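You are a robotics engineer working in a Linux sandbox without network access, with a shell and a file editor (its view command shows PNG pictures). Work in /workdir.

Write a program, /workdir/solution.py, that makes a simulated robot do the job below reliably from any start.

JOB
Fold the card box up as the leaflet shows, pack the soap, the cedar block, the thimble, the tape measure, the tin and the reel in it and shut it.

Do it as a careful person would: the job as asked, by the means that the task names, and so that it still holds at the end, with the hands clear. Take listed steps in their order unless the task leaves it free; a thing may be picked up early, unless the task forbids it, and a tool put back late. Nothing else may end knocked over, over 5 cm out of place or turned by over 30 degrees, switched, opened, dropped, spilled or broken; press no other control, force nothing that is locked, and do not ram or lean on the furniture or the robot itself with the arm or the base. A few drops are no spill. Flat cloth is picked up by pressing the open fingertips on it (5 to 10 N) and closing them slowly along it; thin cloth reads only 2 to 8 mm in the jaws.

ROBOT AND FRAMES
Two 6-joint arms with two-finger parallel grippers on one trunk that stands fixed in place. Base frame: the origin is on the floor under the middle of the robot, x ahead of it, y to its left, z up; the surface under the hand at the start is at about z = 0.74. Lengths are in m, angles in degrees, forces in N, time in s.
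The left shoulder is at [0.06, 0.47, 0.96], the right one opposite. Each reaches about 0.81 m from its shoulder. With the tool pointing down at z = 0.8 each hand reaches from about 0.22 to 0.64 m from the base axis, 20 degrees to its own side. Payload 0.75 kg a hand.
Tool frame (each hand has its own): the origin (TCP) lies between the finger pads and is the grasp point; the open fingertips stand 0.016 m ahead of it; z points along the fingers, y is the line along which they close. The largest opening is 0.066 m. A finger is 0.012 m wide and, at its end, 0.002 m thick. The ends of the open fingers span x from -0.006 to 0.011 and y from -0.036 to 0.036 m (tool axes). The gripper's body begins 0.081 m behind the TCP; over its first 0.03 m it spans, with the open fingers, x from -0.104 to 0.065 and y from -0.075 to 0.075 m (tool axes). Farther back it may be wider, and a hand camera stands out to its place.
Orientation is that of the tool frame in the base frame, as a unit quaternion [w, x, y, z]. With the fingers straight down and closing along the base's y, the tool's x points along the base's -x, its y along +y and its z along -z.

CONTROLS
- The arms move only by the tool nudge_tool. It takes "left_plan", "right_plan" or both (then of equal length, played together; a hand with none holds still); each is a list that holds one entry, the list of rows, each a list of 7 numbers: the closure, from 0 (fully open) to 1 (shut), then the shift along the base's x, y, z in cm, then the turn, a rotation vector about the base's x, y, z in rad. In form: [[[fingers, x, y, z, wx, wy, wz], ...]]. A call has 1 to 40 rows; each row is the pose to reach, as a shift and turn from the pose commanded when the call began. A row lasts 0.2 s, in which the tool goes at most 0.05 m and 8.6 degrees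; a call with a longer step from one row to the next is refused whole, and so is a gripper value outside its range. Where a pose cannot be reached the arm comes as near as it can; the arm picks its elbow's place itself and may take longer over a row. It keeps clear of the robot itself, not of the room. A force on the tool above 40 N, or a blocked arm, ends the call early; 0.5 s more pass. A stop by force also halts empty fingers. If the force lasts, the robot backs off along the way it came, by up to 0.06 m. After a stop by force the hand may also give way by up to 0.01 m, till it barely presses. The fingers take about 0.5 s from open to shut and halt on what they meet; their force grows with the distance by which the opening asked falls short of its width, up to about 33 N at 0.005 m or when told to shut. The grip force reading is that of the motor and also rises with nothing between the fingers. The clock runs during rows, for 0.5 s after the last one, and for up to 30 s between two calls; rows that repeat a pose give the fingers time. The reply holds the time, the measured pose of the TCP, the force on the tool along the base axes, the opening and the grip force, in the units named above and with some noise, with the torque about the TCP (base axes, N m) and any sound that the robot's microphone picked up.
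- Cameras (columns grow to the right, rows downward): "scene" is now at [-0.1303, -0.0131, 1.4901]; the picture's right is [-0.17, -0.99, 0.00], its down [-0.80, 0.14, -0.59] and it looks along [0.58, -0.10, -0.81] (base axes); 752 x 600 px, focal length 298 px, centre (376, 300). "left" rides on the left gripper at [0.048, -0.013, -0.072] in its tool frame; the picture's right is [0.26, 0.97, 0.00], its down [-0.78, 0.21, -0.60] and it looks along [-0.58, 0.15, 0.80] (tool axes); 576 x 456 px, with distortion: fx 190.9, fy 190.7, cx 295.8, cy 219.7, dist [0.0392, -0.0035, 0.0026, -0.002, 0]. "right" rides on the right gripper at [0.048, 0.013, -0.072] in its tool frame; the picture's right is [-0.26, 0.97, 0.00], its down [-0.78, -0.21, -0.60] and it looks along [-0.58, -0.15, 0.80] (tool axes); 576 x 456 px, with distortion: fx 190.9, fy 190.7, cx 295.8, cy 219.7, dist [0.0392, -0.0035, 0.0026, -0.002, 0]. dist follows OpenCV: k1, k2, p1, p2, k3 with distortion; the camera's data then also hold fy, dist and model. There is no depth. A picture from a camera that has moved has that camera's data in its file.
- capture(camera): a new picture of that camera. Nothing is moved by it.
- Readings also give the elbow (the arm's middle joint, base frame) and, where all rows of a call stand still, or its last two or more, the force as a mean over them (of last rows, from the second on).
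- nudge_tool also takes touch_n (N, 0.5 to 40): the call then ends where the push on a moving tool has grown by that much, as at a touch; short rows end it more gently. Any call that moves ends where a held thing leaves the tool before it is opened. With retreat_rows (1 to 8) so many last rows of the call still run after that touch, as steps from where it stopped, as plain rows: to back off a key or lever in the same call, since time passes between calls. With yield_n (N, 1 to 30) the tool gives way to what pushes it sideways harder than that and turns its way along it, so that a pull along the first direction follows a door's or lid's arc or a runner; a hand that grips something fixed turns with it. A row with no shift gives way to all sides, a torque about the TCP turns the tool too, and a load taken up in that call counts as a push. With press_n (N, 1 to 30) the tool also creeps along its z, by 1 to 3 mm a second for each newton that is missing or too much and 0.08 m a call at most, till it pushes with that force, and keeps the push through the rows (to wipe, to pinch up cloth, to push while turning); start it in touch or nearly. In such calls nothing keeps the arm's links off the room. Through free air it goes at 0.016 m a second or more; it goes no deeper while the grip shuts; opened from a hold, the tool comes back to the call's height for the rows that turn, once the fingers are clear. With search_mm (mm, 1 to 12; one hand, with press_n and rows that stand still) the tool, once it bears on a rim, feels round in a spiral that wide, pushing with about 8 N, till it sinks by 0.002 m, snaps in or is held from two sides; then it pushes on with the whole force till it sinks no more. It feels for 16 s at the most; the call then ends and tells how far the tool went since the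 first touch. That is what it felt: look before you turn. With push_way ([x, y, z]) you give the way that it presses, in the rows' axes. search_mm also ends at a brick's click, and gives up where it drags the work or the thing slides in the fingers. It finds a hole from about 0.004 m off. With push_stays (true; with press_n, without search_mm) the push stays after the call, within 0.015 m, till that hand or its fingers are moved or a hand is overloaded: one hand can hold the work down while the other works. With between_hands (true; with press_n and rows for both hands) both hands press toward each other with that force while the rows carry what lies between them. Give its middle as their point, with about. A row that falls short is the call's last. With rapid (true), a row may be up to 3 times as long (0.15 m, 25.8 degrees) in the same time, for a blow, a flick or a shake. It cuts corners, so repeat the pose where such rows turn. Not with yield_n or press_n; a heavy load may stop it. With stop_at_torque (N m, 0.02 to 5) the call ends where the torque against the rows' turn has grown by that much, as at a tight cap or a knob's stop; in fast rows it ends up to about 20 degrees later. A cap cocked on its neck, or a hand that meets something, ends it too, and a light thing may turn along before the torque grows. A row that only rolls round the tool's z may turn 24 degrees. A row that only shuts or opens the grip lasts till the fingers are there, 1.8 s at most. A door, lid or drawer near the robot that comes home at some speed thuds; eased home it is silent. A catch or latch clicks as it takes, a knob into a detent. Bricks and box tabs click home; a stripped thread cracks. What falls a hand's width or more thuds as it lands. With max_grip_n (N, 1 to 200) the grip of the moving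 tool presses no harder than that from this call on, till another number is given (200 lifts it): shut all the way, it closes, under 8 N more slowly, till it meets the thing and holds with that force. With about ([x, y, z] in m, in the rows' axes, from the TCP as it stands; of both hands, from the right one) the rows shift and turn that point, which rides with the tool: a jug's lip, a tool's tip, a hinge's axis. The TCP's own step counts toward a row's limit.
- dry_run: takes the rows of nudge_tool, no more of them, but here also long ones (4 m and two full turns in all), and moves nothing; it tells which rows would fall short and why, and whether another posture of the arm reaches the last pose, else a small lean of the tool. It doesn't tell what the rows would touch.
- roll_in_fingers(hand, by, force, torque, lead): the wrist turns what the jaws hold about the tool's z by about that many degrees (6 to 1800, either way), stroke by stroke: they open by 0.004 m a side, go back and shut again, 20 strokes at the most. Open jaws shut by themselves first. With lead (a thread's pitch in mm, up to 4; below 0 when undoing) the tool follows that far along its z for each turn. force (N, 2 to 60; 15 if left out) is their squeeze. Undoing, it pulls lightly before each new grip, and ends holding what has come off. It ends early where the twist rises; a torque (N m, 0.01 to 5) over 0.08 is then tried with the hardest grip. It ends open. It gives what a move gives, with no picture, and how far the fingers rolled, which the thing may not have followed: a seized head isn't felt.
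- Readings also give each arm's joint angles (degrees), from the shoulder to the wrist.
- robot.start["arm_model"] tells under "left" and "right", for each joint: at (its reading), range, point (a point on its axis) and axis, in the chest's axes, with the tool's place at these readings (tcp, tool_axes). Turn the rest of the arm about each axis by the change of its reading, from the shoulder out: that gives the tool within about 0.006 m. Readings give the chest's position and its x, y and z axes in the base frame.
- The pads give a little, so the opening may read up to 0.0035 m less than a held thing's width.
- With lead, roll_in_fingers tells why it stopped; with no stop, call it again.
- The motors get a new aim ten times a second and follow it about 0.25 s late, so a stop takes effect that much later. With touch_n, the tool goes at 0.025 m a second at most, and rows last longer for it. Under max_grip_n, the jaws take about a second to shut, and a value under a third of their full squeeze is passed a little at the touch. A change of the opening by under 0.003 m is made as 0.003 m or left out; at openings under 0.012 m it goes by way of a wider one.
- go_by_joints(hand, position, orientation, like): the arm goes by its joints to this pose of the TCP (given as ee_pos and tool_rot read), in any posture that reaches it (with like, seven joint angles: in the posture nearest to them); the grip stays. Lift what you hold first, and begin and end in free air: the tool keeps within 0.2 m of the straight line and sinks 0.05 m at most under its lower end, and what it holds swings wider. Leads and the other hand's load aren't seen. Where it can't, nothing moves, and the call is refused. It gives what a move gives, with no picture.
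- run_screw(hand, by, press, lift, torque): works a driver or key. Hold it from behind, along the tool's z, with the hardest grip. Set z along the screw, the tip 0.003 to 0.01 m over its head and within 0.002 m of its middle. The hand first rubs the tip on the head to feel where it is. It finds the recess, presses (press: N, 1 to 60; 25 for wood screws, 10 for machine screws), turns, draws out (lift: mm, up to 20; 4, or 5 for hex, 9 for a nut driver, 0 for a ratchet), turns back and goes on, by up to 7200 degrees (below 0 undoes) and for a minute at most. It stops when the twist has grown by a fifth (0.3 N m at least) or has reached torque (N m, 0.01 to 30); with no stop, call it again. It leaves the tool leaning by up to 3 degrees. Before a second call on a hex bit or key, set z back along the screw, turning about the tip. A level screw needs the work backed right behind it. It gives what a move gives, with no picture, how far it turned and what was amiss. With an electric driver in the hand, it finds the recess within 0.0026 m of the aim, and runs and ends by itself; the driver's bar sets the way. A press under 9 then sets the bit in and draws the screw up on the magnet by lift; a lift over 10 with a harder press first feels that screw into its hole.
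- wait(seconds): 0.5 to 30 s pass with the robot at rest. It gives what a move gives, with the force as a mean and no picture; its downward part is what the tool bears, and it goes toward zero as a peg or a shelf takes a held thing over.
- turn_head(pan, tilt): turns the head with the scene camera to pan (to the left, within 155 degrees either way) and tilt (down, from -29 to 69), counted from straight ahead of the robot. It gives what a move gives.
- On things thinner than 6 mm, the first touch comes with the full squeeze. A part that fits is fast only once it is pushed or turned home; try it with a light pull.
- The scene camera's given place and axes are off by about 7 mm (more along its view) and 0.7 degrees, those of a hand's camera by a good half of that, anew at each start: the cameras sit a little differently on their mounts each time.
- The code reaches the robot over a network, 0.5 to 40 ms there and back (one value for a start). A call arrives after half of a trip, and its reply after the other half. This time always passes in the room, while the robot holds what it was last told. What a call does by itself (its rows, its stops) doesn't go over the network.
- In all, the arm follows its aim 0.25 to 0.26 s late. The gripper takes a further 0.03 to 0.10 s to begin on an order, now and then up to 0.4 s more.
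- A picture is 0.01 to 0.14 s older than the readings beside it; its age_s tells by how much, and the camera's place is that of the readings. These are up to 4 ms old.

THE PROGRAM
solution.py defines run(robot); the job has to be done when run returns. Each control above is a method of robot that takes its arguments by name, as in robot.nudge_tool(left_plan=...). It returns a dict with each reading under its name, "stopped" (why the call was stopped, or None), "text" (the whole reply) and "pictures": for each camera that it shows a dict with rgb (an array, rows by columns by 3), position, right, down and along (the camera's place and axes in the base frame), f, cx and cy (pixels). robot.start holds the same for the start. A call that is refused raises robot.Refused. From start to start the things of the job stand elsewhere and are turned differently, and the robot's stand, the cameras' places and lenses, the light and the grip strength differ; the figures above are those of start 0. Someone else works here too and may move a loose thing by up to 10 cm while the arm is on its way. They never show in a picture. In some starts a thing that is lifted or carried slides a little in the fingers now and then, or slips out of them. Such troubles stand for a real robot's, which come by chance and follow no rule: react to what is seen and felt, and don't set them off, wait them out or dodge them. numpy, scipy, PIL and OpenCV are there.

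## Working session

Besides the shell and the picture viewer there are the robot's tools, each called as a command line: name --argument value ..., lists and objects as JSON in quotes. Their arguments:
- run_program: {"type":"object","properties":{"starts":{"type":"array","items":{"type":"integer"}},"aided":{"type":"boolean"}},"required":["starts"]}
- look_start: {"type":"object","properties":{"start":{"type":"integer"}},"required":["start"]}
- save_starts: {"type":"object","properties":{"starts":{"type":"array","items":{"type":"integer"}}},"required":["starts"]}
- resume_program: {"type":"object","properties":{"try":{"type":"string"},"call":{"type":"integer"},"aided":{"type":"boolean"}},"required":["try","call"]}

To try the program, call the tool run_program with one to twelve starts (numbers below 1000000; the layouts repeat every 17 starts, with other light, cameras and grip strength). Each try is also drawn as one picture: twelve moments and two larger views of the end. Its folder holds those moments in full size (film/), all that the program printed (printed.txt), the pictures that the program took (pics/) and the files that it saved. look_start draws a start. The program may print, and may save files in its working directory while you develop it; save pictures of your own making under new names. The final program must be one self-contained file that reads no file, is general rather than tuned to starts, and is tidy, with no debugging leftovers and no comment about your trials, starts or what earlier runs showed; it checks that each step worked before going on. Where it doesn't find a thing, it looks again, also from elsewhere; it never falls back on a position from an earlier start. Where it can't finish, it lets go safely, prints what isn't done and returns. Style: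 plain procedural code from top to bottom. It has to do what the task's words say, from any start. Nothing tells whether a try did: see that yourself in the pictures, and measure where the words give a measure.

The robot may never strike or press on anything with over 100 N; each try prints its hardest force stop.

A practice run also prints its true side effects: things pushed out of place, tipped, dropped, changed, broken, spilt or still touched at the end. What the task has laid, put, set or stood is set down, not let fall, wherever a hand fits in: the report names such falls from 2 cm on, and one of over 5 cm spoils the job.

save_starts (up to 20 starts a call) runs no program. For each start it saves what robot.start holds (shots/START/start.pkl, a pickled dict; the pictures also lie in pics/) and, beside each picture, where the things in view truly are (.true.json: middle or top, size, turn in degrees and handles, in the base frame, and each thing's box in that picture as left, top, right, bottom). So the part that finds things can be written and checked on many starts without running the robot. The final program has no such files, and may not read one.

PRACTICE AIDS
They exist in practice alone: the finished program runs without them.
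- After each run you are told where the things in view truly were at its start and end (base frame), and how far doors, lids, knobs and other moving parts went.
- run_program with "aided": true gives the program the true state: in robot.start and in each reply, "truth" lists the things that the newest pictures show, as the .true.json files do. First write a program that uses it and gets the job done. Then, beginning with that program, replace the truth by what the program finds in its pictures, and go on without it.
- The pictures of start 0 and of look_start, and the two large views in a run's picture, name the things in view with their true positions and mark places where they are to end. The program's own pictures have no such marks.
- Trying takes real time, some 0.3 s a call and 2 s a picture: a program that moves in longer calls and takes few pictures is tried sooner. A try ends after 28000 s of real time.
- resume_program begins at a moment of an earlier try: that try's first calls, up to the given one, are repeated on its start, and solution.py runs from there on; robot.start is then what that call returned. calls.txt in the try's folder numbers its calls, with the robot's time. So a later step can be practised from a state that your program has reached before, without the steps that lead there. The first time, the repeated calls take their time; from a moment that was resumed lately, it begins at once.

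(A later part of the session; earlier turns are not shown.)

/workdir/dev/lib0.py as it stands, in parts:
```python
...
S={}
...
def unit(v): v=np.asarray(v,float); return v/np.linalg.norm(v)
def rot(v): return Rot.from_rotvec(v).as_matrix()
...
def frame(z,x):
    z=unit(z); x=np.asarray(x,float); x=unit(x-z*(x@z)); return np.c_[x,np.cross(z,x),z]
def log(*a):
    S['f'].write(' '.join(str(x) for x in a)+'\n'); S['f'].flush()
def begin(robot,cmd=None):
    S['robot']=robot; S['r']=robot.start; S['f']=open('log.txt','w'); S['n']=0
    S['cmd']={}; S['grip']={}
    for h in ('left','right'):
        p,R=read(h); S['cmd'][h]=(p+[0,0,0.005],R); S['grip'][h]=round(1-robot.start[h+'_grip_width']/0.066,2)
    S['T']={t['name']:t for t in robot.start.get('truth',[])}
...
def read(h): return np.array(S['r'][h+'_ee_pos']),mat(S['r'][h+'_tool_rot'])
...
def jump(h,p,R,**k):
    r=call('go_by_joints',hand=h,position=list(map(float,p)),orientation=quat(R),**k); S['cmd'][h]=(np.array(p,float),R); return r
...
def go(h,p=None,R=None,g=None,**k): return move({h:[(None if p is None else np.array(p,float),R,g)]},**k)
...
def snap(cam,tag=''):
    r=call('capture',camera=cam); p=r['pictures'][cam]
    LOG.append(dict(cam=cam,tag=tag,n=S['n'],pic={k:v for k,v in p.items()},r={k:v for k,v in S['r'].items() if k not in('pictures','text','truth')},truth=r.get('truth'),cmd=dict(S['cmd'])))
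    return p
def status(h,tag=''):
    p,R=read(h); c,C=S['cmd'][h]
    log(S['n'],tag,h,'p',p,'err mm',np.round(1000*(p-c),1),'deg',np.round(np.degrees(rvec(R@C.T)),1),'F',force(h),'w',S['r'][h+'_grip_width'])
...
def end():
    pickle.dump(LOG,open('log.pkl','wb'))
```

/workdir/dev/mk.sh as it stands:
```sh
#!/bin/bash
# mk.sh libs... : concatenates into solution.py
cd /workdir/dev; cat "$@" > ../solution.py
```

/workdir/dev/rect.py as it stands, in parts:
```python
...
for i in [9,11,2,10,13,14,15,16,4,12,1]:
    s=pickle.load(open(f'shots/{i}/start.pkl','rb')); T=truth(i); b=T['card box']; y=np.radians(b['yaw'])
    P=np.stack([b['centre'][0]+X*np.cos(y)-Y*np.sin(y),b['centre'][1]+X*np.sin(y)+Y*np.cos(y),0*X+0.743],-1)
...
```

View /workdir/dev/v.png

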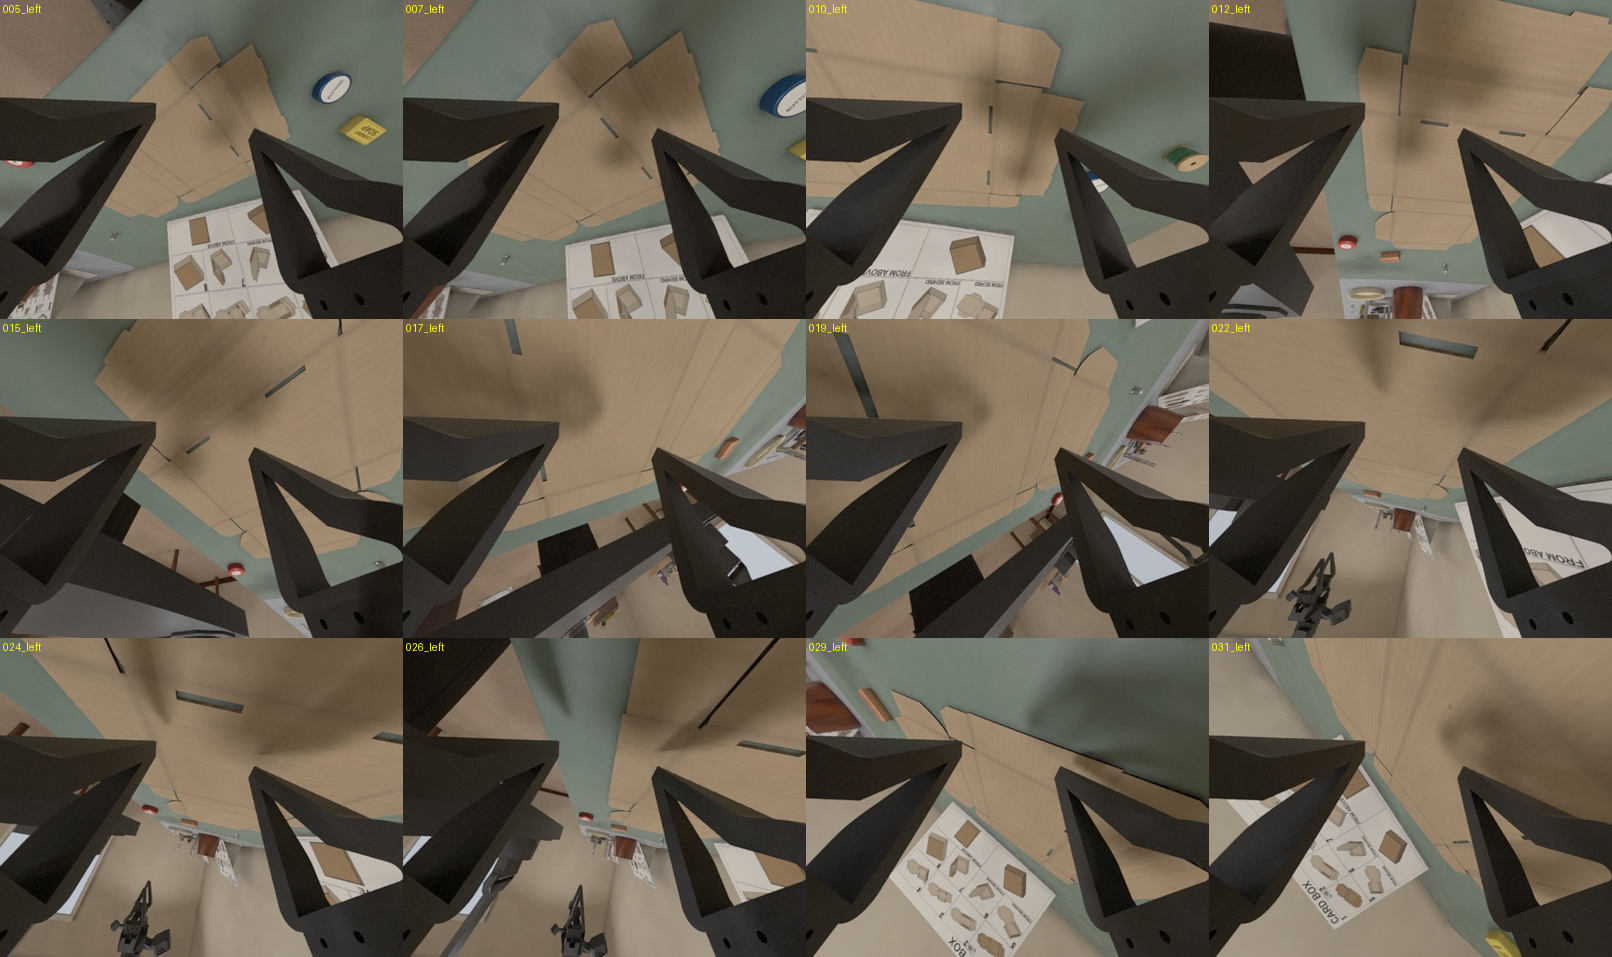

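```bash
cd /workdir; cat > dev/cal1.py <<'EOF'
import pickle, numpy as np, cv2, sys
from scipy.spatial.transform import Rotation as Rot
from scipy.optimize import least_squares
from scipy.ndimage import map_coordinates, gaussian_filter1d
np.set_printoptions(precision=2,suppress=True,linewidth=170)
HALF=[(0,-.1835),(.035,-.1835),(.036,-.186),(.069,-.186),(.070,-.1835),(.090,-.1835),(.0935,-.1365),(.0965,-.1295),(.0965,-.0815),(.0995,-.0785),(.0995,-.1365),(.130,-.1365),(.1415,-.120),(.143,-.0785),(.145,-.0785),(.145,.0785),(.143,.0785),(.142,.116),(.131,.1325),(.0995,.1325),(.0995,.0785),(.0965,.0815),(.0965,.1297),(.0917,.133),(.110,.146),(.124,.163),(.1317,.178),(.1317,.258),(.0917,.275),(.0917,.2828),(.086,.2828),(.075,.322),(0,.322)]
def outline(half=HALF,ds=0.003):
    poly=np.array(half+[(-x,y) for x,y in half[-2:0:-1]])
    polys=[poly]+[np.array([(s*.0525-.0185,-.0770),(s*.0525-.0185,-.0720),(s*.0525+.0185,-.0720),(s*.0525+.0185,-.0770)]) for s in(1,-1)]
    P=[];N=[]
    for poly in polys:
      for a,b in zip(poly,np.roll(poly,-1,0)):
        L=np.linalg.norm(b-a); n=int(L/ds)
        if L<0.006: continue
        for t in (np.arange(n)+.5)/n: P.append(a+t*(b-a)); N.append([(b-a)[1]/L,-(b-a)[0]/L])
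    return np.array(P),np.array(N),polys
def project(p,P,pos,R):
    c=(P-pos)@R; z=np.maximum(c[...,2],1e-3); x=c[...,0]/z; y=c[...,1]/z
    if 'dist' in p:
        k1,k2,p1,p2,k3=p['dist']; r2=np.minimum(x*x+y*y,5); f=1+k1*r2+k2*r2*r2
        x,y=x*f+2*p1*x*y+p2*(r2+2*x*x),y*f+p1*(r2+2*y*y)+2*p2*x*y
    return np.stack([p['cx']+p['f']*x-.5,p['cy']+p.get('fy',p['f'])*y-.5],-1),c[...,2]
def fit(p,c,yaw,x0=np.zeros(6),half=HALF,ranges=(30,20,12,8,5,3,3)):
    P2,N2,_=outline(half); B=Rot.from_euler('z',yaw).as_matrix()
    P=np.c_[P2,0*P2[:,0]]@B.T+[c[0],c[1],0.743]; N=np.c_[N2,0*P2[:,0]]@B.T
    R0=np.c_[p['right'],p['down'],p['along']]; R0=Rot.from_matrix(R0).as_matrix(); p0=p['position']
    im=cv2.GaussianBlur(p['rgb'].astype(np.float32),(0,0),0.8)
    feat=np.log(im[...,0]+10)*2-np.log(im[...,1]+10)*1.5
    dark=cv2.erode(cv2.morphologyEx((im.sum(-1)>110).astype(np.uint8),cv2.MORPH_CLOSE,np.ones((7,7))),np.ones((7,7))).astype(np.float32)
    x=x0.copy()
    cam=lambda x:(p0+x[:3],Rot.from_rotvec(x[3:]).as_matrix()@R0)
    for rg in ranges:
        uv,z=project(p,P,*cam(x)); uv2,_=project(p,P+N*0.001,*cam(x)); uv3,_=project(p,P+np.cross([0,0,1],N)*0.001,*cam(x))
        t=uv3-uv; t/=np.linalg.norm(t,axis=1)[:,None]+1e-9; n=np.c_[t[:,1],-t[:,0]]; n*=np.sign(((uv2-uv)*n).sum(1))[:,None]
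        s=np.arange(-rg,rg+.1,.25); q=uv[:,None]+s[None,:,None]*n[:,None]
        v=map_coordinates(feat,[q[...,1],q[...,0]],order=1,mode='nearest'); ok=map_coordinates(dark,[q[...,1],q[...,0]],order=0)
        g=-gaussian_filter1d(v,3,axis=1,order=1)*4*ok; j=(g*(1-.4*np.abs(s)/rg)).argmax(1); gm=g[np.arange(len(j)),j]
        m=(gm>0.03)&(z>0.02)&(ok[:,len(s)//2]>0)&(j>0)&(j<len(s)-1); tg=uv+s[j][:,None]*n
        w=np.clip(0.15/z[m],0,1)**0*1.0
        f=lambda x:np.r_[((project(p,P[m],*cam(x))[0]-tg[m])*n[m]).sum(1),x[:3]/0.01,x[3:]/0.06]
        r=least_squares(f,x,loss='cauchy',f_scale=max(rg/5,.7),x_scale=[.01]*3+[.05]*3); x=r.x
    return x,np.median(np.abs(r.fun)),m.sum(),cam(x)
if __name__=='__main__':
    L=pickle.load(open(sys.argv[1]+'/log.pkl','rb')); b=[t for t in L[0]['truth'] if t['name']=='card box'][0]
    out=[];res=[];x=np.zeros(6)
    for e in L:
        p=e['pic']; h=e['cam']
        best=None
        for x0 in [np.zeros(6),x]:
            r=fit(p,b['centre'],np.radians(b['yaw']),x0)
            if best is None or r[1]/r[2]<best[1]/best[2]: best=r
        x,med,n,(pos,R)=best
        if h!='scene':
            q=e['r'][h+'_tool_rot']; T=Rot.from_quat(q[1:]+q[:1]).as_matrix(); tcp=np.array(e['r'][h+'_ee_pos'])
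            dt=pos+Rot.from_rotvec(x[3:]).apply(tcp-p['position'])-tcp
            print(h,np.round(e['r'][h+'_joint angles']),'dTCP',dt*1000,'rot',np.degrees(x[3:]),'tool',np.degrees(T.T@x[3:]),'%.2f %d'%(med,n))
        else: print(h,x[:3]*1000,np.degrees(x[3:]),med,n)
        res.append((pos,R,med,n))
        r_=0.0004;X,Y=np.meshgrid(np.arange(-0.16,0.16,r_),np.arange(-0.2,0.34,r_),indexing='ij'); y=np.radians(b['yaw'])
        P=np.stack([b['centre'][0]+X*np.cos(y)-Y*np.sin(y),b['centre'][1]+X*np.sin(y)+Y*np.cos(y),0*X+0.743],-1)
        uv,z=project(p,P,pos,R); uv=uv.astype(np.float32); im=cv2.remap(p['rgb'],uv[...,0],uv[...,1],cv2.INTER_CUBIC).astype(np.float32)
        w=cv2.erode(cv2.morphologyEx(((im.sum(-1)>110)&(z>.02)).astype(np.uint8),cv2.MORPH_CLOSE,np.ones((15,15))),np.ones((15,15)))*(pos[2]-.743)**2/np.linalg.norm(P-pos,axis=-1)**6*(med<0.6)
        out.append((im,w))
    m=sum(i*w[...,None] for i,w in out)/(sum(w for i,w in out)[...,None]+1e-9)
    m=np.clip(255*(np.clip(m,0,255)/200)**.8,0,255).astype(np.uint8).copy()
    for poly in outline()[2]:
        for a in poly: cv2.circle(m,(int((a[1]+.2)/r_),int((a[0]+.16)/r_)),2,(255,0,0),-1)
    cv2.imwrite('dev/v.png',m[...,::-1]); pickle.dump(res,open(sys.argv[1]+'/fit.pkl','wb'))
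EOF
python3 dev/cal1.py runs/004_start7
```

```text
scene [-10.12   3.87   6.05] [-0.24  0.09 -0.35] 0.011027678307477164 626
left [52. 27.  0. 80.  0. 74.  7.] dTCP [11.5  -8.79 -0.76] rot [ 0.3  -0.51 -0.55] tool [-0.59 -0.15  0.53] 0.01 434
left [51. 33.  0. 86.  0. 62.  6.] dTCP [ 9.4  -8.54 -1.24] rot [ 0.36 -0.89 -0.7 ] tool [-0.89 -0.37  0.69] 0.03 406
left [51. 33.  0. 86.  0. 62. 51.] dTCP [10.02 -0.62 -1.74] rot [ 0.06 -0.39 -0.75] tool [-0.07 -0.4   0.75] 0.21 306
left [ 51.  33.   0.  86.  -0.  62. -38.] dTCP [  3.82 -12.68  -3.13] rot [-0.18 -1.16 -0.74] tool [-1.17 -0.19  0.72] 0.24 512
left [ 46.  40.   0.  73.  -0.  68. -89.] dTCP [ -3.5  -12.97  -3.03] rot [-0.29 -1.23 -0.82] tool [-1.08  0.68  0.81] 0.02 394
left [  39.   42.    0.   79.   34.   44. -162.] dTCP [-10.06  -7.87  -2.24] rot [-0.25 -1.01 -0.43] tool [-0.24  0.66  0.88] 0.00 236
left [  38.   44.    0.   80.   49.   34. -175.] dTCP [-9.86 -8.59 -2.42] rot [-0.   -0.99 -0.38] tool [-0.13  0.52  0.91] 0.01 349
left [ 33.  55.   0.  61.  38.  56. -78.] dTCP [  1.86 -12.7    1.27] rot [ 0.43 -1.41  0.02] tool [-1.18  0.5   0.71] 0.03 268
left [ 40.  42.   0.  89.  47.  41. -86.] dTCP [  2.45 -11.7    1.27] rot [ 0.48 -1.41 -0.22] tool [-1.06  0.57  0.89] 0.02 284
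left [ 49.  32.   0. 109.  60.  30. -93.] dTCP [ 1.86 -9.69  2.59] rot [ 0.83 -1.47 -0.23] tool [-1.11  0.92  0.91] 0.02 293
left [ 61.  30.   0. 112.  86.   2. -26.] dTCP [ 9.02 -0.32 -2.96] rot [ 1.13 -1.08 -0.11] tool [-0.98 -0.7   1.  ] 0.01 373
left [ 59.  39.   0.  95.  96. -10. -17.] dTCP [ 6.83  6.03 -3.26] rot [ 0.93 -0.84 -0.54] tool [-0.21 -0.44  1.27] 0.01 240
left [  55.   36.    0.   98.  174.   -9. -114.] dTCP [ 5.42  2.29 -2.83] rot [ 1.6   0.28 -0.69] tool [-1.33  0.59  0.99] 0.01 244
right [50. 27.  0. 81.  0. 74.  6.] dTCP [-3.36 -4.45  1.9 ] rot [ 1.57  1.72 -2.54] tool [-2.4   0.13  2.48] 0.21 462
right [51. 33.  0. 86.  0. 62.  6.] dTCP [-3.08 -5.17  2.12] rot [ 1.47  1.45 -2.94] tool [-2.11 -0.    2.91] 0.07 407
right [51. 33.  0. 86.  0. 62. 51.] dTCP [-6.31 -3.34  2.45] rot [ 1.93  1.44 -2.81] tool [-1.96  1.47  2.78] 0.01 359
right [ 51.  33.   0.  86.  -0.  62. -38.] dTCP [ 1.51 -4.95  2.65] rot [ 1.31  1.63 -3.12] tool [-1.69 -1.32  3.08] 0.24 441
right [ 46.  40.   0.  73.  -0.  68. -89.] dTCP [ 4.27 -1.71  2.42] rot [ 1.47  1.21 -2.86] tool [ 0.17 -1.96  2.81] 0.03 381
right [  40.   42.    0.   80.   35.   44. -163.] dTCP [ 9.96 -1.26  6.65] rot [ 1.49  1.53 -3.14] tool [1.54 0.22 3.46] 0.02 263
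right [  38.   44.    0.   80.   49.   34. -176.] dTCP [11.78 -4.02  8.15] rot [ 1.38  1.55 -2.95] tool [0.96 0.66 3.41] 0.03 305
right [ 33.  54.   0.  62.  39.  56. -79.] dTCP [ 7.41 -8.42  3.43] rot [ 1.62  1.69 -2.96] tool [ 0.26 -1.97  3.21] 0.02 236
right [ 39.  41.   0.  91.  48.  42. -86.] dTCP [  46.48 -188.1    -3.21] rot [ 6.53  4.79 -2.03] tool [-2.98 -6.91  3.62] 0.56 241
right [ 49.  32.   0. 109.  60.  30. -93.] dTCP [ 8.76 -8.35  2.78] rot [ 0.59  1.63 -3.95] tool [ 0.82 -1.01  4.11] 0.01 222
right [ 61.  30.   0. 112. 100.   1. -40.] dTCP [ 2.43 -8.09 -1.47] rot [ 1.22  1.53 -3.7 ] tool [ 0.05 -0.88  4.09] 0.01 347
right [ 58.  39.   0.  95.  96. -11. -17.] dTCP [ 0.72 -9.64 -0.69] rot [ 1.45  2.21 -3.32] tool [ 0.8  -0.32  4.16] 0.01 288
right [  55.   36.    0.   98.  175.  -10. -116.] dTCP [-1.82 -9.86  0.12] rot [ 1.31  2.52 -3.14] tool [0.19 0.56 4.19] 0.01 267
```

View /workdir/dev/v.png

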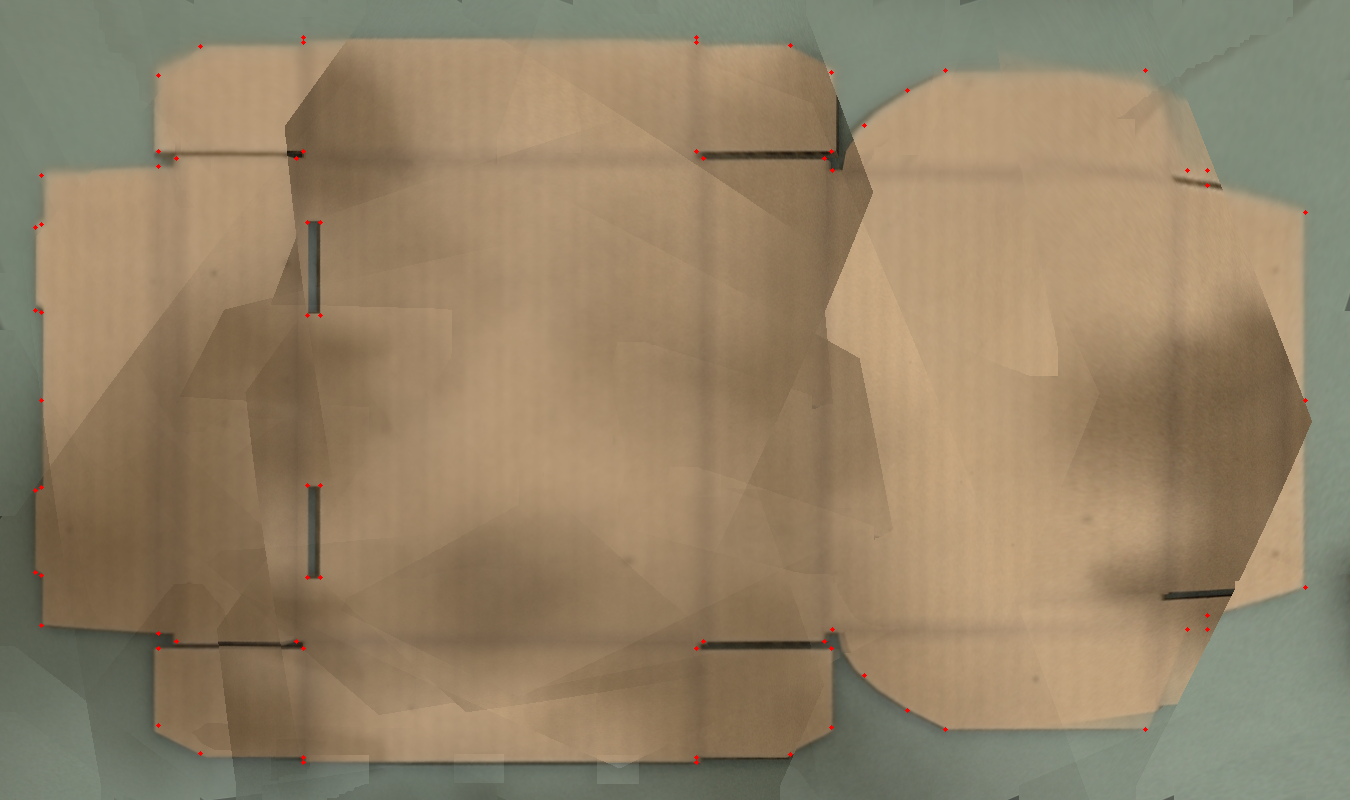

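```bash
cd /workdir; cat > dev/kinlib.py <<'EOF'
SIDE={'left':1,'right':-1}
LIMITS=np.array([[-175,175],[-104,70],[2,178],[-175,175],[-105,126],[-175,175]],float)
def Rz(a): return rot([0,0,a])
def Ry(a): return rot([0,a,0])
def Rx(a): return rot([a,0,0])
def joints(h,r=None): return np.radians(np.delete((r or S['r'])[h+'_joint angles'],2))
def fk(h,q):
    s=SIDE[h]; R=Rz(-s*q[0])@Ry(q[1]); p=np.array([0.06,0.47*s,0.96])+R@[0.05955,0,0.3]
    R=R@Ry(q[2]); p=p+R@[0,0,0.3]; R=R@Rz(-s*q[3])@Ry(q[4])@Rz(-s*q[5])
    return p+R@[0,0,0.1998],R
def ik(h,p,R):
    s=SIDE[h]; w=np.array(p)-0.1998*R[:,2]-[0.06,0.47*s,0.96]; a=np.hypot(0.05955,0.3); d=np.linalg.norm(w)
    if d>a+0.3: return None
    q0=-s*np.arctan2(w[1],w[0]); lean=np.arctan2(0.05955,0.3)
    q1=np.arctan2(np.hypot(w[0],w[1]),w[2])-np.arccos((a*a+d*d-0.09)/(2*a*d))-lean
    q2=np.arccos((d*d-a*a-0.09)/(0.6*a))+lean
    M=(Rz(-s*q0)@Ry(q1+q2)).T@R; e=Rot.from_matrix(M).as_euler('ZYZ')
    return np.array([q0,q1,q2,-s*e[0],e[1],-s*e[2]])
EOF
cat > dev/e2.py <<'EOF'
def run(robot):
    begin(robot)
    for h in SIDE: log(fk(h,joints(h))[0]-read(h)[0], np.degrees(ik(h,*read(h))-joints(h)))
    snap('left','open'); snap('right','open')
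    # right hand poses in front of the left camera
    pL=np.array([0.36,0.13,1.0]); RL=frame([0.3,-1,-0.1],[0,0,-1])
    log(np.degrees(ik('left',pL,RL))); jump('left',pL,RL); status('left')
    cam=snap('left'); o=cam['position']+0.22*unit(cam['along']-0.25*cam['down']); log(o)
    for x in ([0,0,1],):
        pass
    for z,x in (([0,0,-1],cam['along']),([0,0,-1],np.cross(cam['along'],[0,0,1])),([0,0,-1],-cam['along'])):
        R=frame(z,x); p=np.array([o[0],o[1]-0.06,o[2]-0.05]); q=ik('right',p,R); log(p,None if q is None else np.degrees(q))
        try: jump('right',p,R); status('right'); snap('left')
        except robot.Refused as e: log(e)
    go('right',g=1,hold=4); snap('left'); snap('right','shut');  status('right')
    go('right',g=.5,hold=4); snap('right','half'); status('right')
    snap('scene')
    end()
EOF
sed -i 's/pL=np.array(\[0.36,0.13,1.0\]); RL=frame(\[0.3,-1,-0.1\],\[0,0,-1\])/pL=np.array([0.30,0.0,0.98]); RL=frame([0,-1,-0.9],[0,0,-1])/' dev/e2.py
dev/mk.sh lib0.py kinlib.py e2.py
```

```text
(no output)
```

run_program --starts '[7]'

```text
start 7: the program ran to its end; ended at 12 s after 16 calls; force stops 0; side effects: none; picture: runs/005_start7/film.png
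truly, at the start (base frame, m): card box middle [0.451, 0.01, 0.741], turned -174.0 degrees; soap middle [0.57, 0.316, 0.75], turned -145.0 degrees; card box inside top [0.451, 0.009, 0.743], turned -174.0 degrees; cedar block middle [0.404, -0.362, 0.749], turned -159.0 degrees; thimble middle [0.612, -0.432, 0.751], turned -69.0 degrees; tape measure middle [0.283, -0.286, 0.748], turned -47.0 degrees; tin middle [0.456, 0.268, 0.749], turned 136.0 degrees; reel middle [0.378, 0.354, 0.752], turned -112.0 degrees; card box inner wall middle [0.434, 0.17, 0.741], turned to 0.0 degrees (shut 90.0, open 0.0); card box wall top middle [0.437, 0.143, 0.741], turned to -0.0 degrees (shut 90.0, open 0.0); card box front wall middle [0.44, 0.116, 0.741], turned to -0.0 degrees (shut 90.0, open 0.0); card box right front ear middle [0.32, 0.104, 0.741], turned to -0.0 degrees (shut 90.0, open 0.0); card box right side middle [0.331, -0.003, 0.741], turned to 0.0 degrees (shut 90.0, open 0.0); card box left front ear middle [0.559, 0.13, 0.741], turned to -0.0 degrees (shut 90.0, open 0.0); card box right back ear middle [0.343, -0.107, 0.741], turned to 0.0 degrees (shut 90.0, open 0.0); card box left side middle [0.571, 0.024, 0.741], turned to 0.0 degrees (shut 90.0, open 0.0)
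truly, at the end (base frame, m): card box middle [0.451, 0.01, 0.741], turned -174.0 degrees; soap middle [0.57, 0.316, 0.75], turned -145.0 degrees; card box inside top [0.451, 0.009, 0.743], turned -174.0 degrees; cedar block middle [0.404, -0.362, 0.749], turned -159.0 degrees; thimble middle [0.612, -0.432, 0.751], turned -69.0 degrees; tape measure middle [0.283, -0.286, 0.748], turned -47.0 degrees; tin middle [0.456, 0.268, 0.749], turned 136.0 degrees; reel middle [0.378, 0.354, 0.752], turned -112.0 degrees; card box right lid wing middle [0.364, -0.21, 0.741], turned to 0.0 degrees (shut 90.0, open 0.0); card box right back ear middle [0.343, -0.107, 0.741], turned to 0.0 degrees (shut 90.0, open 0.0); card box lid middle [0.474, -0.195, 0.741], turned to 0.0 degrees (shut 90.0, open 0.0); card box right side middle [0.331, -0.003, 0.741], turned to 0.0 degrees (shut 90.0, open 0.0); card box back wall middle [0.463, -0.095, 0.741], turned to -0.0 degrees (shut 90.0, open 0.0); card box lid flap middle [0.484, -0.29, 0.741], turned to 0.0 degrees (shut 90.0, open 0.0); card box right front ear middle [0.32, 0.104, 0.741], turned to -0.0 degrees (shut 90.0, open 0.0); card box front wall middle [0.44, 0.116, 0.741], turned to -0.0 degrees (shut 90.0, open 0.0)
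truly, parts that move: card box inner wall turns from 90 (shut) to 0 (open) degrees: 0 at the start, 0 to 0 on the way, 0 at the end; card box wall top turns from 90 (shut) to 0 (open) degrees: -0 at the start, -0 to -0 on the way, -0 at the end; card box front wall turns from 90 (shut) to 0 (open) degrees: -0 at the start, -0 to -0 on the way, -0 at the end; card box right front ear turns from 90 (shut) to 0 (open) degrees: -0 at the start, -0 to -0 on the way, -0 at the end; card box right side turns from 90 (shut) to 0 (open) degrees: 0 at the start, 0 to 0 on the way, 0 at the end; card box left front ear turns from 90 (shut) to 0 (open) degrees: -0 at the start, -0 to -0 on the way, -0 at the end; card box right back ear turns from 90 (shut) to 0 (open) degrees: 0 at the start, 0 to 0 on the way, 0 at the end; card box left side turns from 90 (shut) to 0 (open) degrees: 0 at the start, 0 to 0 on the way, 0 at the end
```

```bash
cd /workdir; cat $(ls -d runs/* | tail -1)/log.txt;  python3 dev/sheet.py - _ 3 1 - 2:
```

```text
[ 0.0003 -0.0001 -0.0003] [ 0.0088 -0.062   0.0413  0.0239  0.0385  0.0754]
[ 0.0001  0.     -0.0001] [ 0.0436 -0.0276  0.0283 -0.0756 -0.0217 -0.0072]
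[ 53.2578  13.5254 100.9086  50.7981  35.0156 -71.6552]
3  left p [0.3011 0.0024 0.9633] err mm [  1.1   2.4 -16.7] deg [2.  1.4 0.2] F [ 2.  -2.6 -0.7] w 0.0659
[ 0.309  -0.1135  0.8952]
[ 0.309  -0.1735  0.8452] [ 49.9698  17.8994 109.5029   0.      52.5977 -48.9688]
5  right p [ 0.3069 -0.1731  0.843 ] err mm [-2.1  0.4 -2.2] deg [-0.4  0.4  0.1] F [0.6 1.3 0.6] w 0.0659
[ 0.309  -0.1735  0.8452] [ 49.9698  17.8994 109.5029   0.      52.5977  41.0312]
7  right p [ 0.306  -0.1736  0.8416] err mm [-3.  -0.1 -3.6] deg [-0.4  0.4  0.9] F [-0.4  0.6  0.3] w 0.0659
[ 0.309  -0.1735  0.8452] [ 49.9698  17.8994 109.5029   0.      52.5977 131.0312]
9  right p [ 0.3062 -0.1738  0.8413] err mm [-2.8 -0.3 -3.9] deg [-0.5  0.4  0.7] F [-0.2 -0.6  0.6] w 0.0659
13  right p [ 0.3066 -0.1743  0.841 ] err mm [-2.4 -0.8 -4.2] deg [-0.6  0.4  0.5] F [0.8 0.9 0.8] w 0.0
15  right p [ 0.3067 -0.1746  0.8408] err mm [-2.3 -1.1 -4.4] deg [-0.7  0.3  0.4] F [ 1.3 -1.1  0.2] w 0.0329
8 (1728, 1368)
```

View /workdir/dev/v.png

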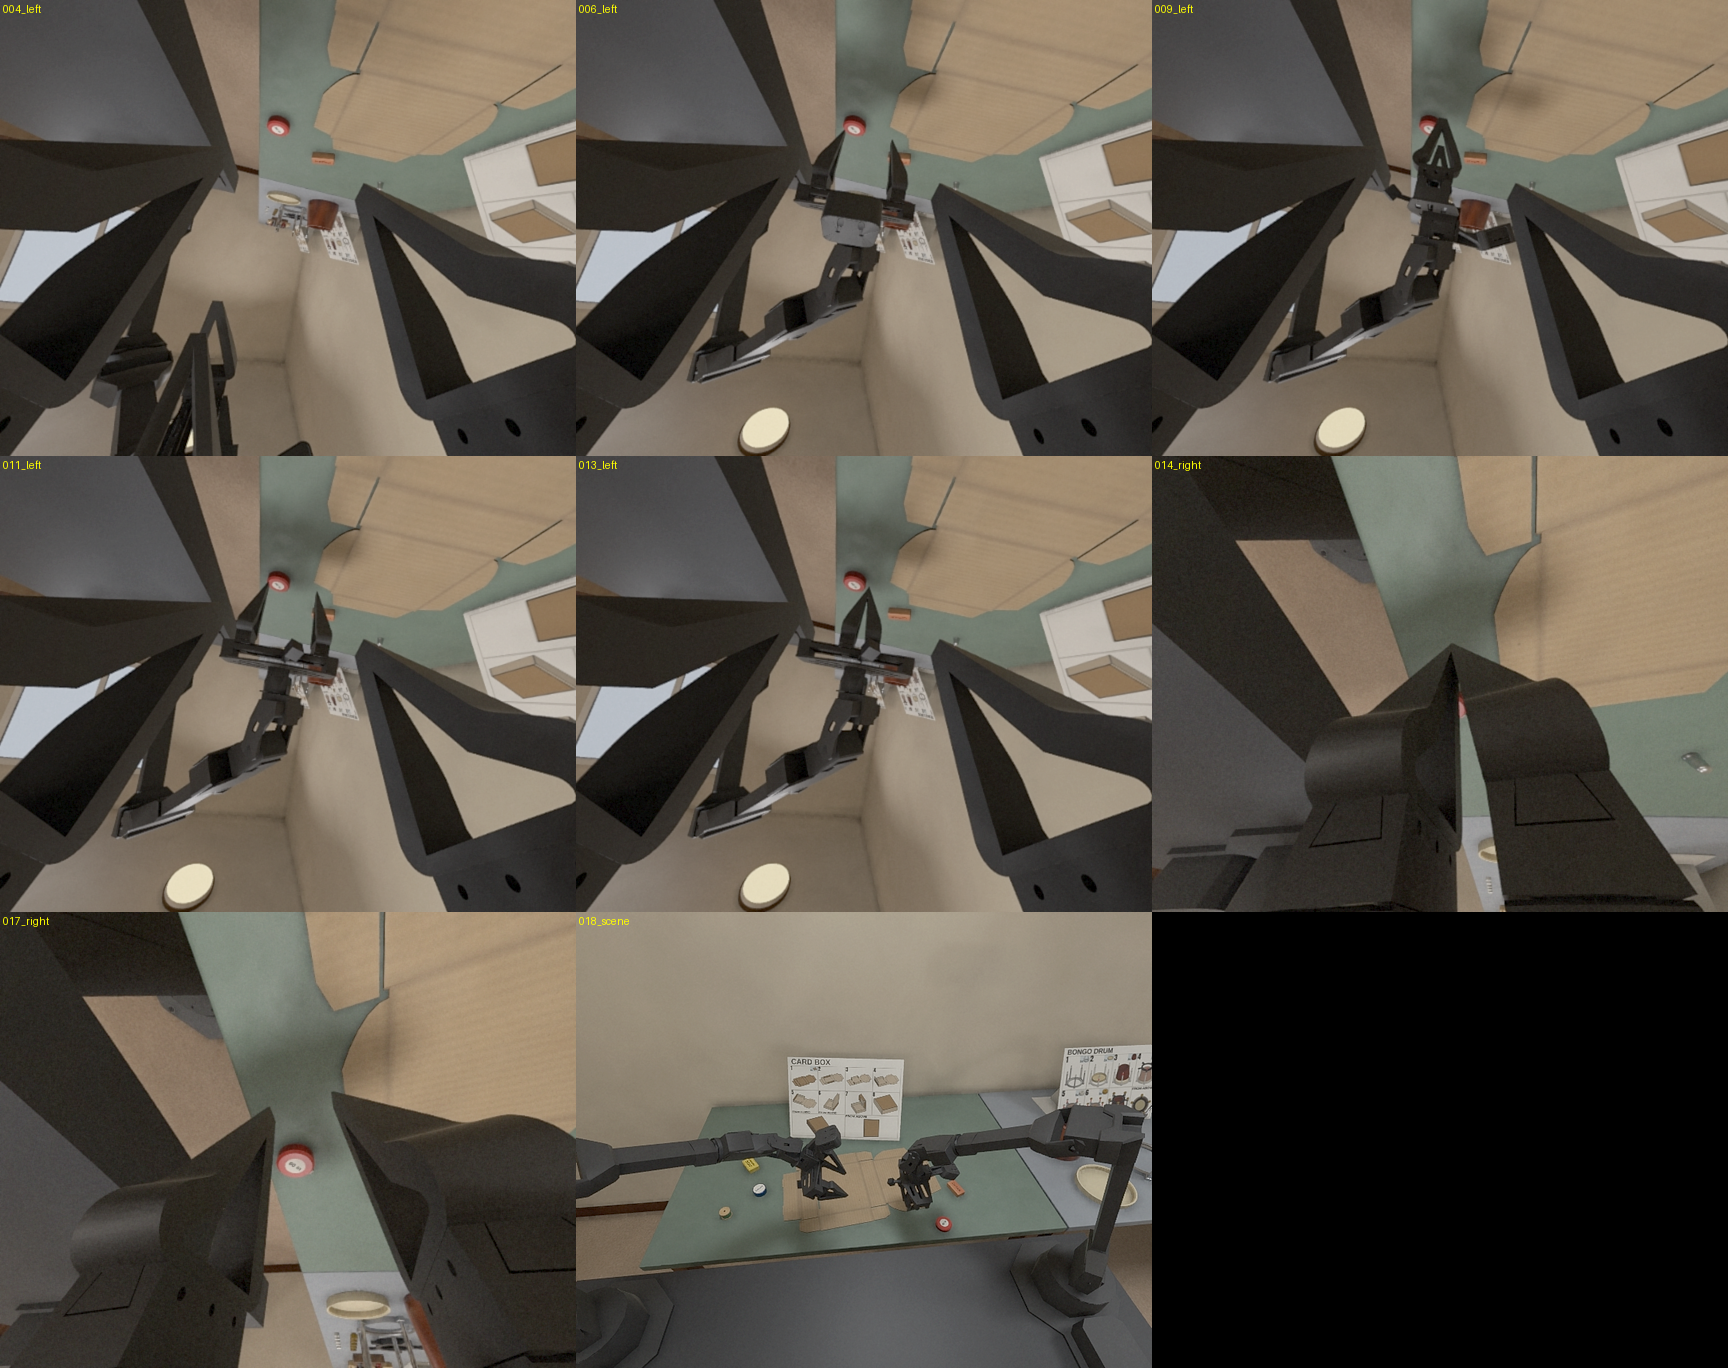

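```bash
cd /workdir; cat > dev/fing.py <<'EOF'
import sys; sys.path.insert(0,'dev')
from cal1 import *
L=pickle.load(open('runs/005_start7/log.pkl','rb'))
def tool(e,h):
    q=e['r'][h+'_tool_rot']; return np.array(e['r'][h+'_ee_pos']),Rot.from_quat(q[1:]+q[:1]).as_matrix()
def plane(e,h,ax,val,rng,r_=0.00025):
    p=e['pic']; t,T=tool(e,h); A,Z=np.meshgrid(np.arange(*rng,r_),np.arange(-0.12,0.04,r_))
    P=np.stack([A,0*A+val,Z] if ax=='y' else [0*A+val,A,Z],-1)@T.T+t
    uv,z=project(p,P,p['position'],np.c_[p['right'],p['down'],p['along']]); uv=uv.astype(np.float32)
    im=cv2.remap(p['rgb'],uv[...,0],uv[...,1],cv2.INTER_CUBIC); im=(255*(im/255.)**.5).astype(np.uint8)
    for v in np.arange(-.12,.04,.02): y=int((v+.12)/r_); cv2.line(im,(0,y),(8,y),(255,0,0)); cv2.putText(im,'%d'%round(v*1000),(10,y),0,.35,(255,0,0))
    for v in np.arange(-.12,.12,.02): y=int((v-rng[0])/r_); cv2.line(im,(y,630),(y,640),(255,0,0)); cv2.putText(im,'%d'%round(v*1000),(y-8,625),0,.35,(255,0,0))
    return im
a=[plane(L[0],'left','y',.033,(-.045,.045)),plane(L[4],'right','y',0,(-.12,.085)),plane(L[6],'right','x',0,(-.08,.08))]
cv2.imwrite('dev/v.png',np.hstack(a)[...,::-1])
o=[]
for i in range(6):
    s=pickle.load(open(f'shots/{i}/start.pkl','rb'))
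    o.append(cv2.resize((255*(s['pictures']['left']['rgb'][120:240,170:420]/255.)**.5).astype(np.uint8),None,fx=2.4,fy=2.4,interpolation=cv2.INTER_CUBIC))
b=np.vstack([np.hstack(o[:3]),np.hstack(o[3:])]); A=np.hstack(a)
cv2.imwrite('dev/v.png',np.vstack([A[:,:b.shape[1]],b])[...,::-1])
EOF
python3 dev/fing.py
```

```text
(no output)
```

View /workdir/dev/v.png

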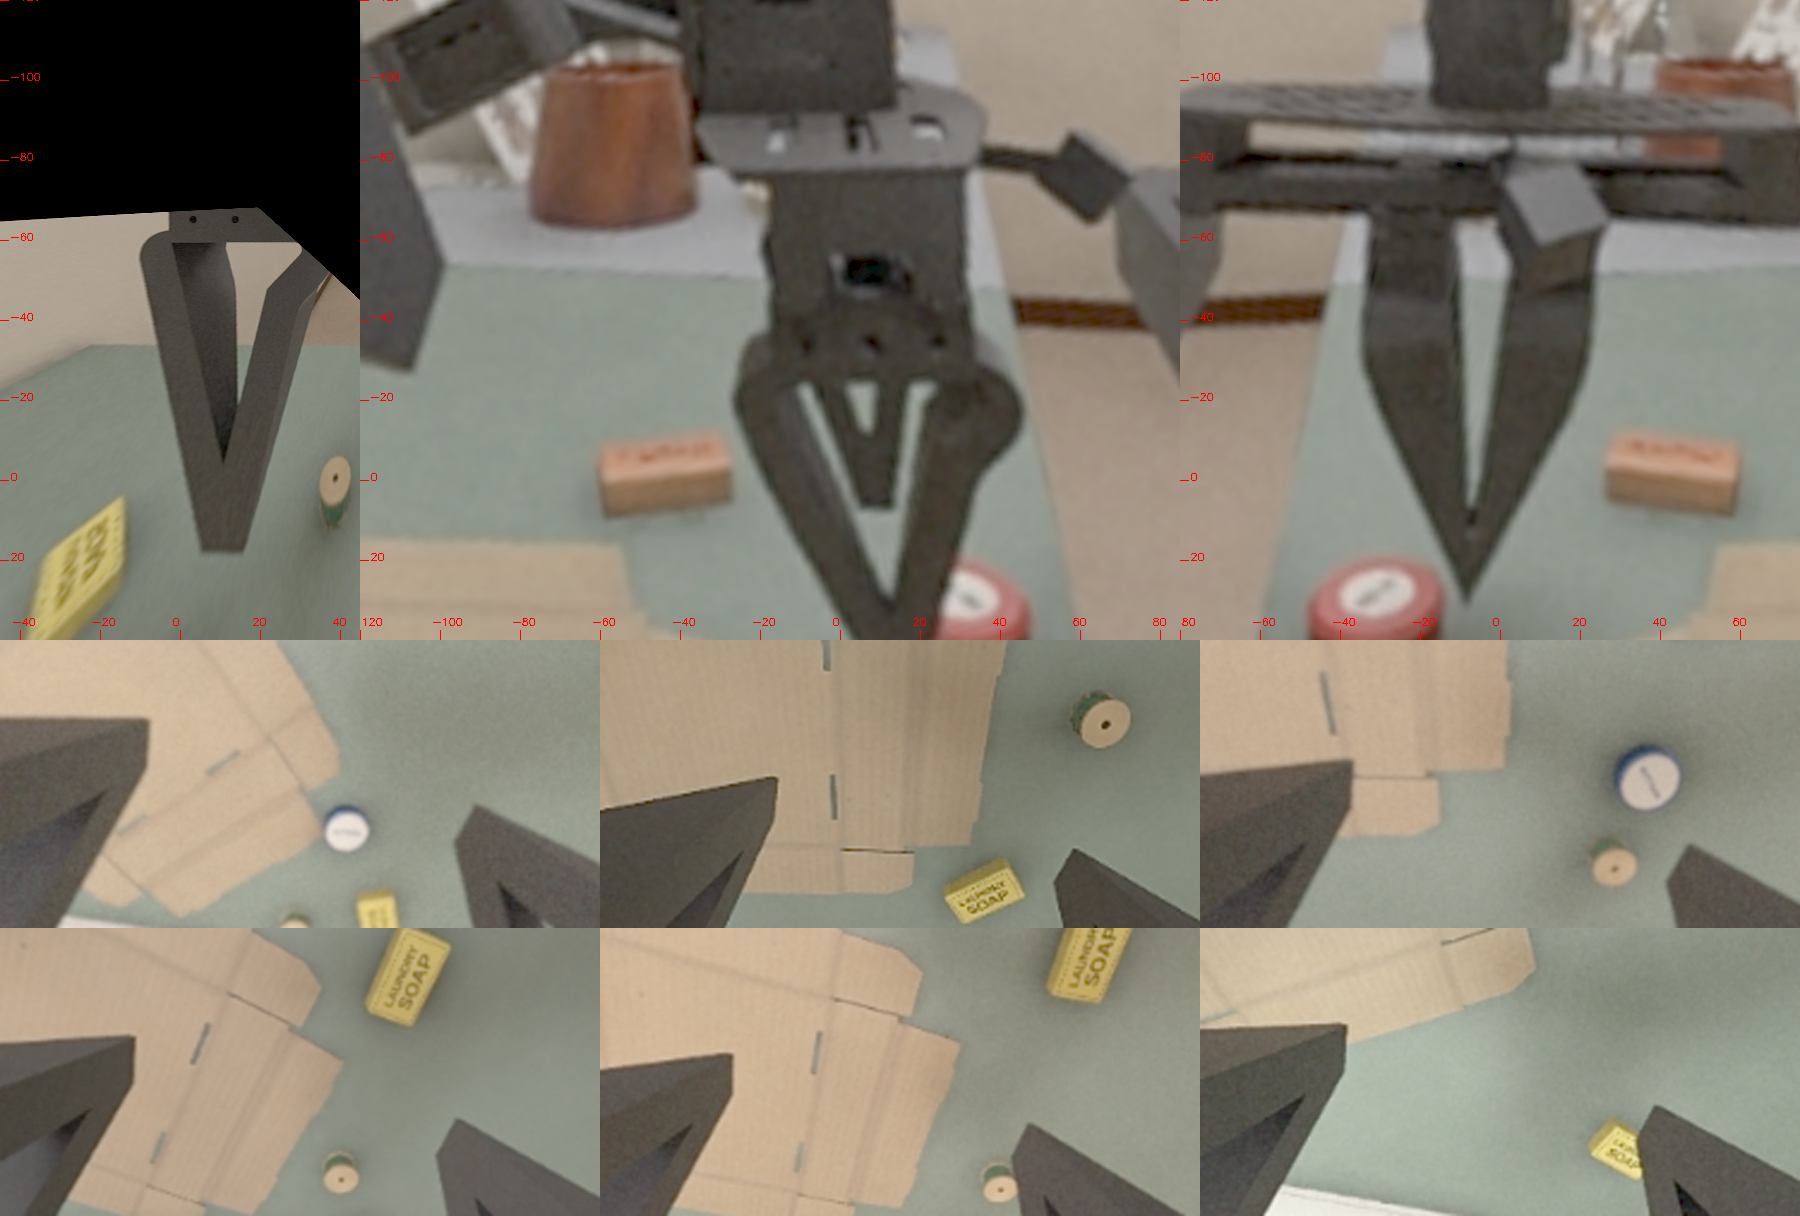

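```bash
cd /workdir; cat > dev/fing2.py <<'EOF'
import sys; sys.path.insert(0,'dev')
from cal1 import *
np.set_printoptions(precision=4)
def segs(m,w):
    # m: xa, xb, slope of -x edge (dx,dy per -z), slope of the outer +x edge (dx,dy), tip thickness, half gap
    out=[]
    for s in(1,-1):
        y=s*(w/2+m[7]); a=np.array([m[0],y,.016]); b=np.array([m[1],y,.016]); c=b+[0,s*m[6],0]
        da=np.array([m[2],s*m[3],-1]); dc=np.array([m[4],s*m[5],-1]); inside=np.array([.003,y+s*.004,0.0])
        out+=[(a+.15*(b-a),a+.85*(b-a),inside,8),(a+da*.002,a+da*.05,inside,20),(c+dc*.002,c+dc*.03,inside,14)]
    P=np.vstack([np.linspace(a,b,n) for a,b,i,n in out]); D=np.vstack([np.tile((b-a)/np.linalg.norm(b-a),(n,1)) for a,b,i,n in out]); I=np.vstack([np.tile(i,(n,1)) for a,b,i,n in out])
    return P,D,I
def nominal(r,p,h):
    q=r[h+'_tool_rot']; T=Rot.from_quat(q[1:]+q[:1]).as_matrix()
    return T.T@(p['position']-r[h+'_ee_pos']),T.T@Rot.from_matrix(np.c_[p['right'],p['down'],p['along']]).as_matrix()
def find(p,m,w,cam,rg):
    P,D,I=segs(m,w); uv,_=project(p,P,*cam); t=project(p,P+D*.001,*cam)[0]-uv; t/=np.linalg.norm(t,axis=1)[:,None]; n=np.c_[t[:,1],-t[:,0]]
    n*=np.sign(((uv-project(p,I,*cam)[0])*n).sum(1))[:,None]
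    f=cv2.GaussianBlur(p['rgb'].astype(np.float32).mean(-1),(0,0),.8)
    s=np.arange(-rg,rg+.01,.1); q=uv[:,None]+s[None,:,None]*n[:,None]
    g=gaussian_filter1d(map_coordinates(f,[q[...,1],q[...,0]],order=1),8,axis=1,order=1)*10; j=g.argmax(1)
    return uv+s[j][:,None]*n,n,(g.max(1)>5)&(j>0)&(j<len(s)-1)
D=[]
for i in range(17):
    s=pickle.load(open(f'shots/{i}/start.pkl','rb'))
    for h in('left','right'): D.append((s['pictures'][h],s[h+'_grip_width'],*nominal(s,s['pictures'][h],h),h))
L=pickle.load(open('runs/005_start7/log.pkl','rb'))
for h in('left','right'):
    print(h,np.mean([d[2] for d in D if d[4]==h],0),np.std([d[2] for d in D if d[4]==h],0),np.degrees(Rot.from_matrix([d[3] for d in D if d[4]==h]).mean().as_rotvec()),Rot.from_matrix([d[3] for d in D if d[4]==h]).mean().as_rotvec())
print([(d[0]['f'],d[0]['cx'],d[0]['cy']) for d in D[:8]])
m=np.array([-.003,.008,-.2,.06,.3,.42,.001,0]); X=np.zeros((len(D),6))
cam=lambda d,x:(d[2]+x[:3],Rot.from_rotvec(x[3:]).as_matrix()@d[3])
for rg in(30,20,12,8,5,4,3,3,2):
    O=[]
    for k,d in enumerate(D):
        tg,n,ok=find(d[0],m,d[1],cam(d,X[k]),rg); O.append((tg,n,ok))
        X[k]=least_squares(lambda x:np.r_[(((project(d[0],segs(m,d[1])[0],*cam(d,x))[0]-tg)*n).sum(1))[ok],x[:3]/.004*.7,x[3:]/.005*.7],X[k],loss='soft_l1',f_scale=max(.4,rg/6),x_scale=.005).x
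    if rg<=12:
        def f(v):
            m=v[:8]; X=v[8:].reshape(-1,6)
            return np.concatenate([(((project(d[0],segs(m,d[1])[0],*cam(d,x))[0]-tg)*n).sum(1))[ok] for d,x,(tg,n,ok) in zip(D,X,O)]+[(X/[.004,.004,.004,.005,.005,.005]).ravel()*.7,[m[7]/.0001]])
        r=least_squares(f,np.r_[m,X.ravel()],loss='soft_l1',f_scale=.5,x_scale='jac',max_nfev=6); m=r.x[:8]; X=r.x[8:].reshape(-1,6)
        print(rg,m,np.sqrt(np.mean(r.fun**2)),np.median(abs(r.fun)))
print(X[::2].mean(0),X[1::2].mean(0),X.std(0)); print(X[14],X[15]); print([o[2].sum() for o in O])
EOF
time python3 dev/fing2.py
```

```text
left [ 0.0489 -0.0129 -0.0724] [0.0009 0.0007 0.0003] [-31.1657 -24.001   72.4022] [-0.5439 -0.4189  1.2637]
right [ 0.0482  0.0127 -0.0721] [0.0003 0.0003 0.0002] [-25.6793 -33.3683 100.8424] [-0.4482 -0.5824  1.76  ]
[(190.9, 295.8, 219.7), (190.9, 295.8, 219.7), (190.9, 295.8, 219.7), (190.9, 295.8, 219.7), (190.9, 295.8, 219.7), (190.9, 295.8, 219.7), (190.9, 295.8, 219.7), (190.9, 295.8, 219.7)]
12 [-0.0002  0.0095 -0.3082  0.0845  0.2336  0.4042  0.0033  0.0001] 1.5129311065262716 0.18621130204532887
8 [-0.0003  0.0094 -0.3496  0.096   0.2097  0.4255  0.0024 -0.    ] 0.48233360704423117 0.07635166459708262
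5 [-0.0015  0.0082 -0.3517  0.0956  0.2093  0.4182  0.0024 -0.    ] 0.2840433796864256 0.08126965922646012
4 [-0.0015  0.0082 -0.3528  0.0963  0.209   0.4194  0.0025 -0.    ] 0.21532355093307334 0.09123562198427178
3 [-0.0015  0.0082 -0.3528  0.0963  0.209   0.4193  0.0025 -0.    ] 0.19550271506173558 0.09408251187610545
3 [-0.0015  0.0082 -0.3529  0.0963  0.209   0.4195  0.0025 -0.    ] 0.1949587193754967 0.09506522994943092
2 [-0.0015  0.0082 -0.353   0.0964  0.2085  0.4203  0.0025 -0.    ] 0.17916566984681875 0.09003809511791315
[-0.0006 -0.0003  0.0008 -0.0006 -0.0008 -0.0001] [ 0.0006 -0.0001 -0.0003 -0.0004  0.0006  0.0006] [0.0043 0.0025 0.004  0.0044 0.0026 0.0043]
[-0.0085  0.0018  0.0029 -0.0072 -0.0035  0.0032] [ 0.0052 -0.0033 -0.0024  0.0018  0.0003 -0.0053]
[np.int64(84), np.int64(84), np.int64(84), np.int64(84), np.int64(84), np.int64(84), np.int64(84), np.int64(84), np.int64(84), np.int64(84), np.int64(84), np.int64(84), np.int64(84), np.int64(84), np.int64(84), np.int64(84), np.int64(84), np.int64(84), np.int64(81), np.int64(84), np.int64(84), np.int64(84), np.int64(83), np.int64(84), np.int64(84), np.int64(84), np.int64(84), np.int64(84), np.int64(84), np.int64(84), np.int64(84), np.int64(84), np.int64(84), np.int64(84)]
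real	0m36.639s
user	0m41.176s
sys	0m0.136s
```

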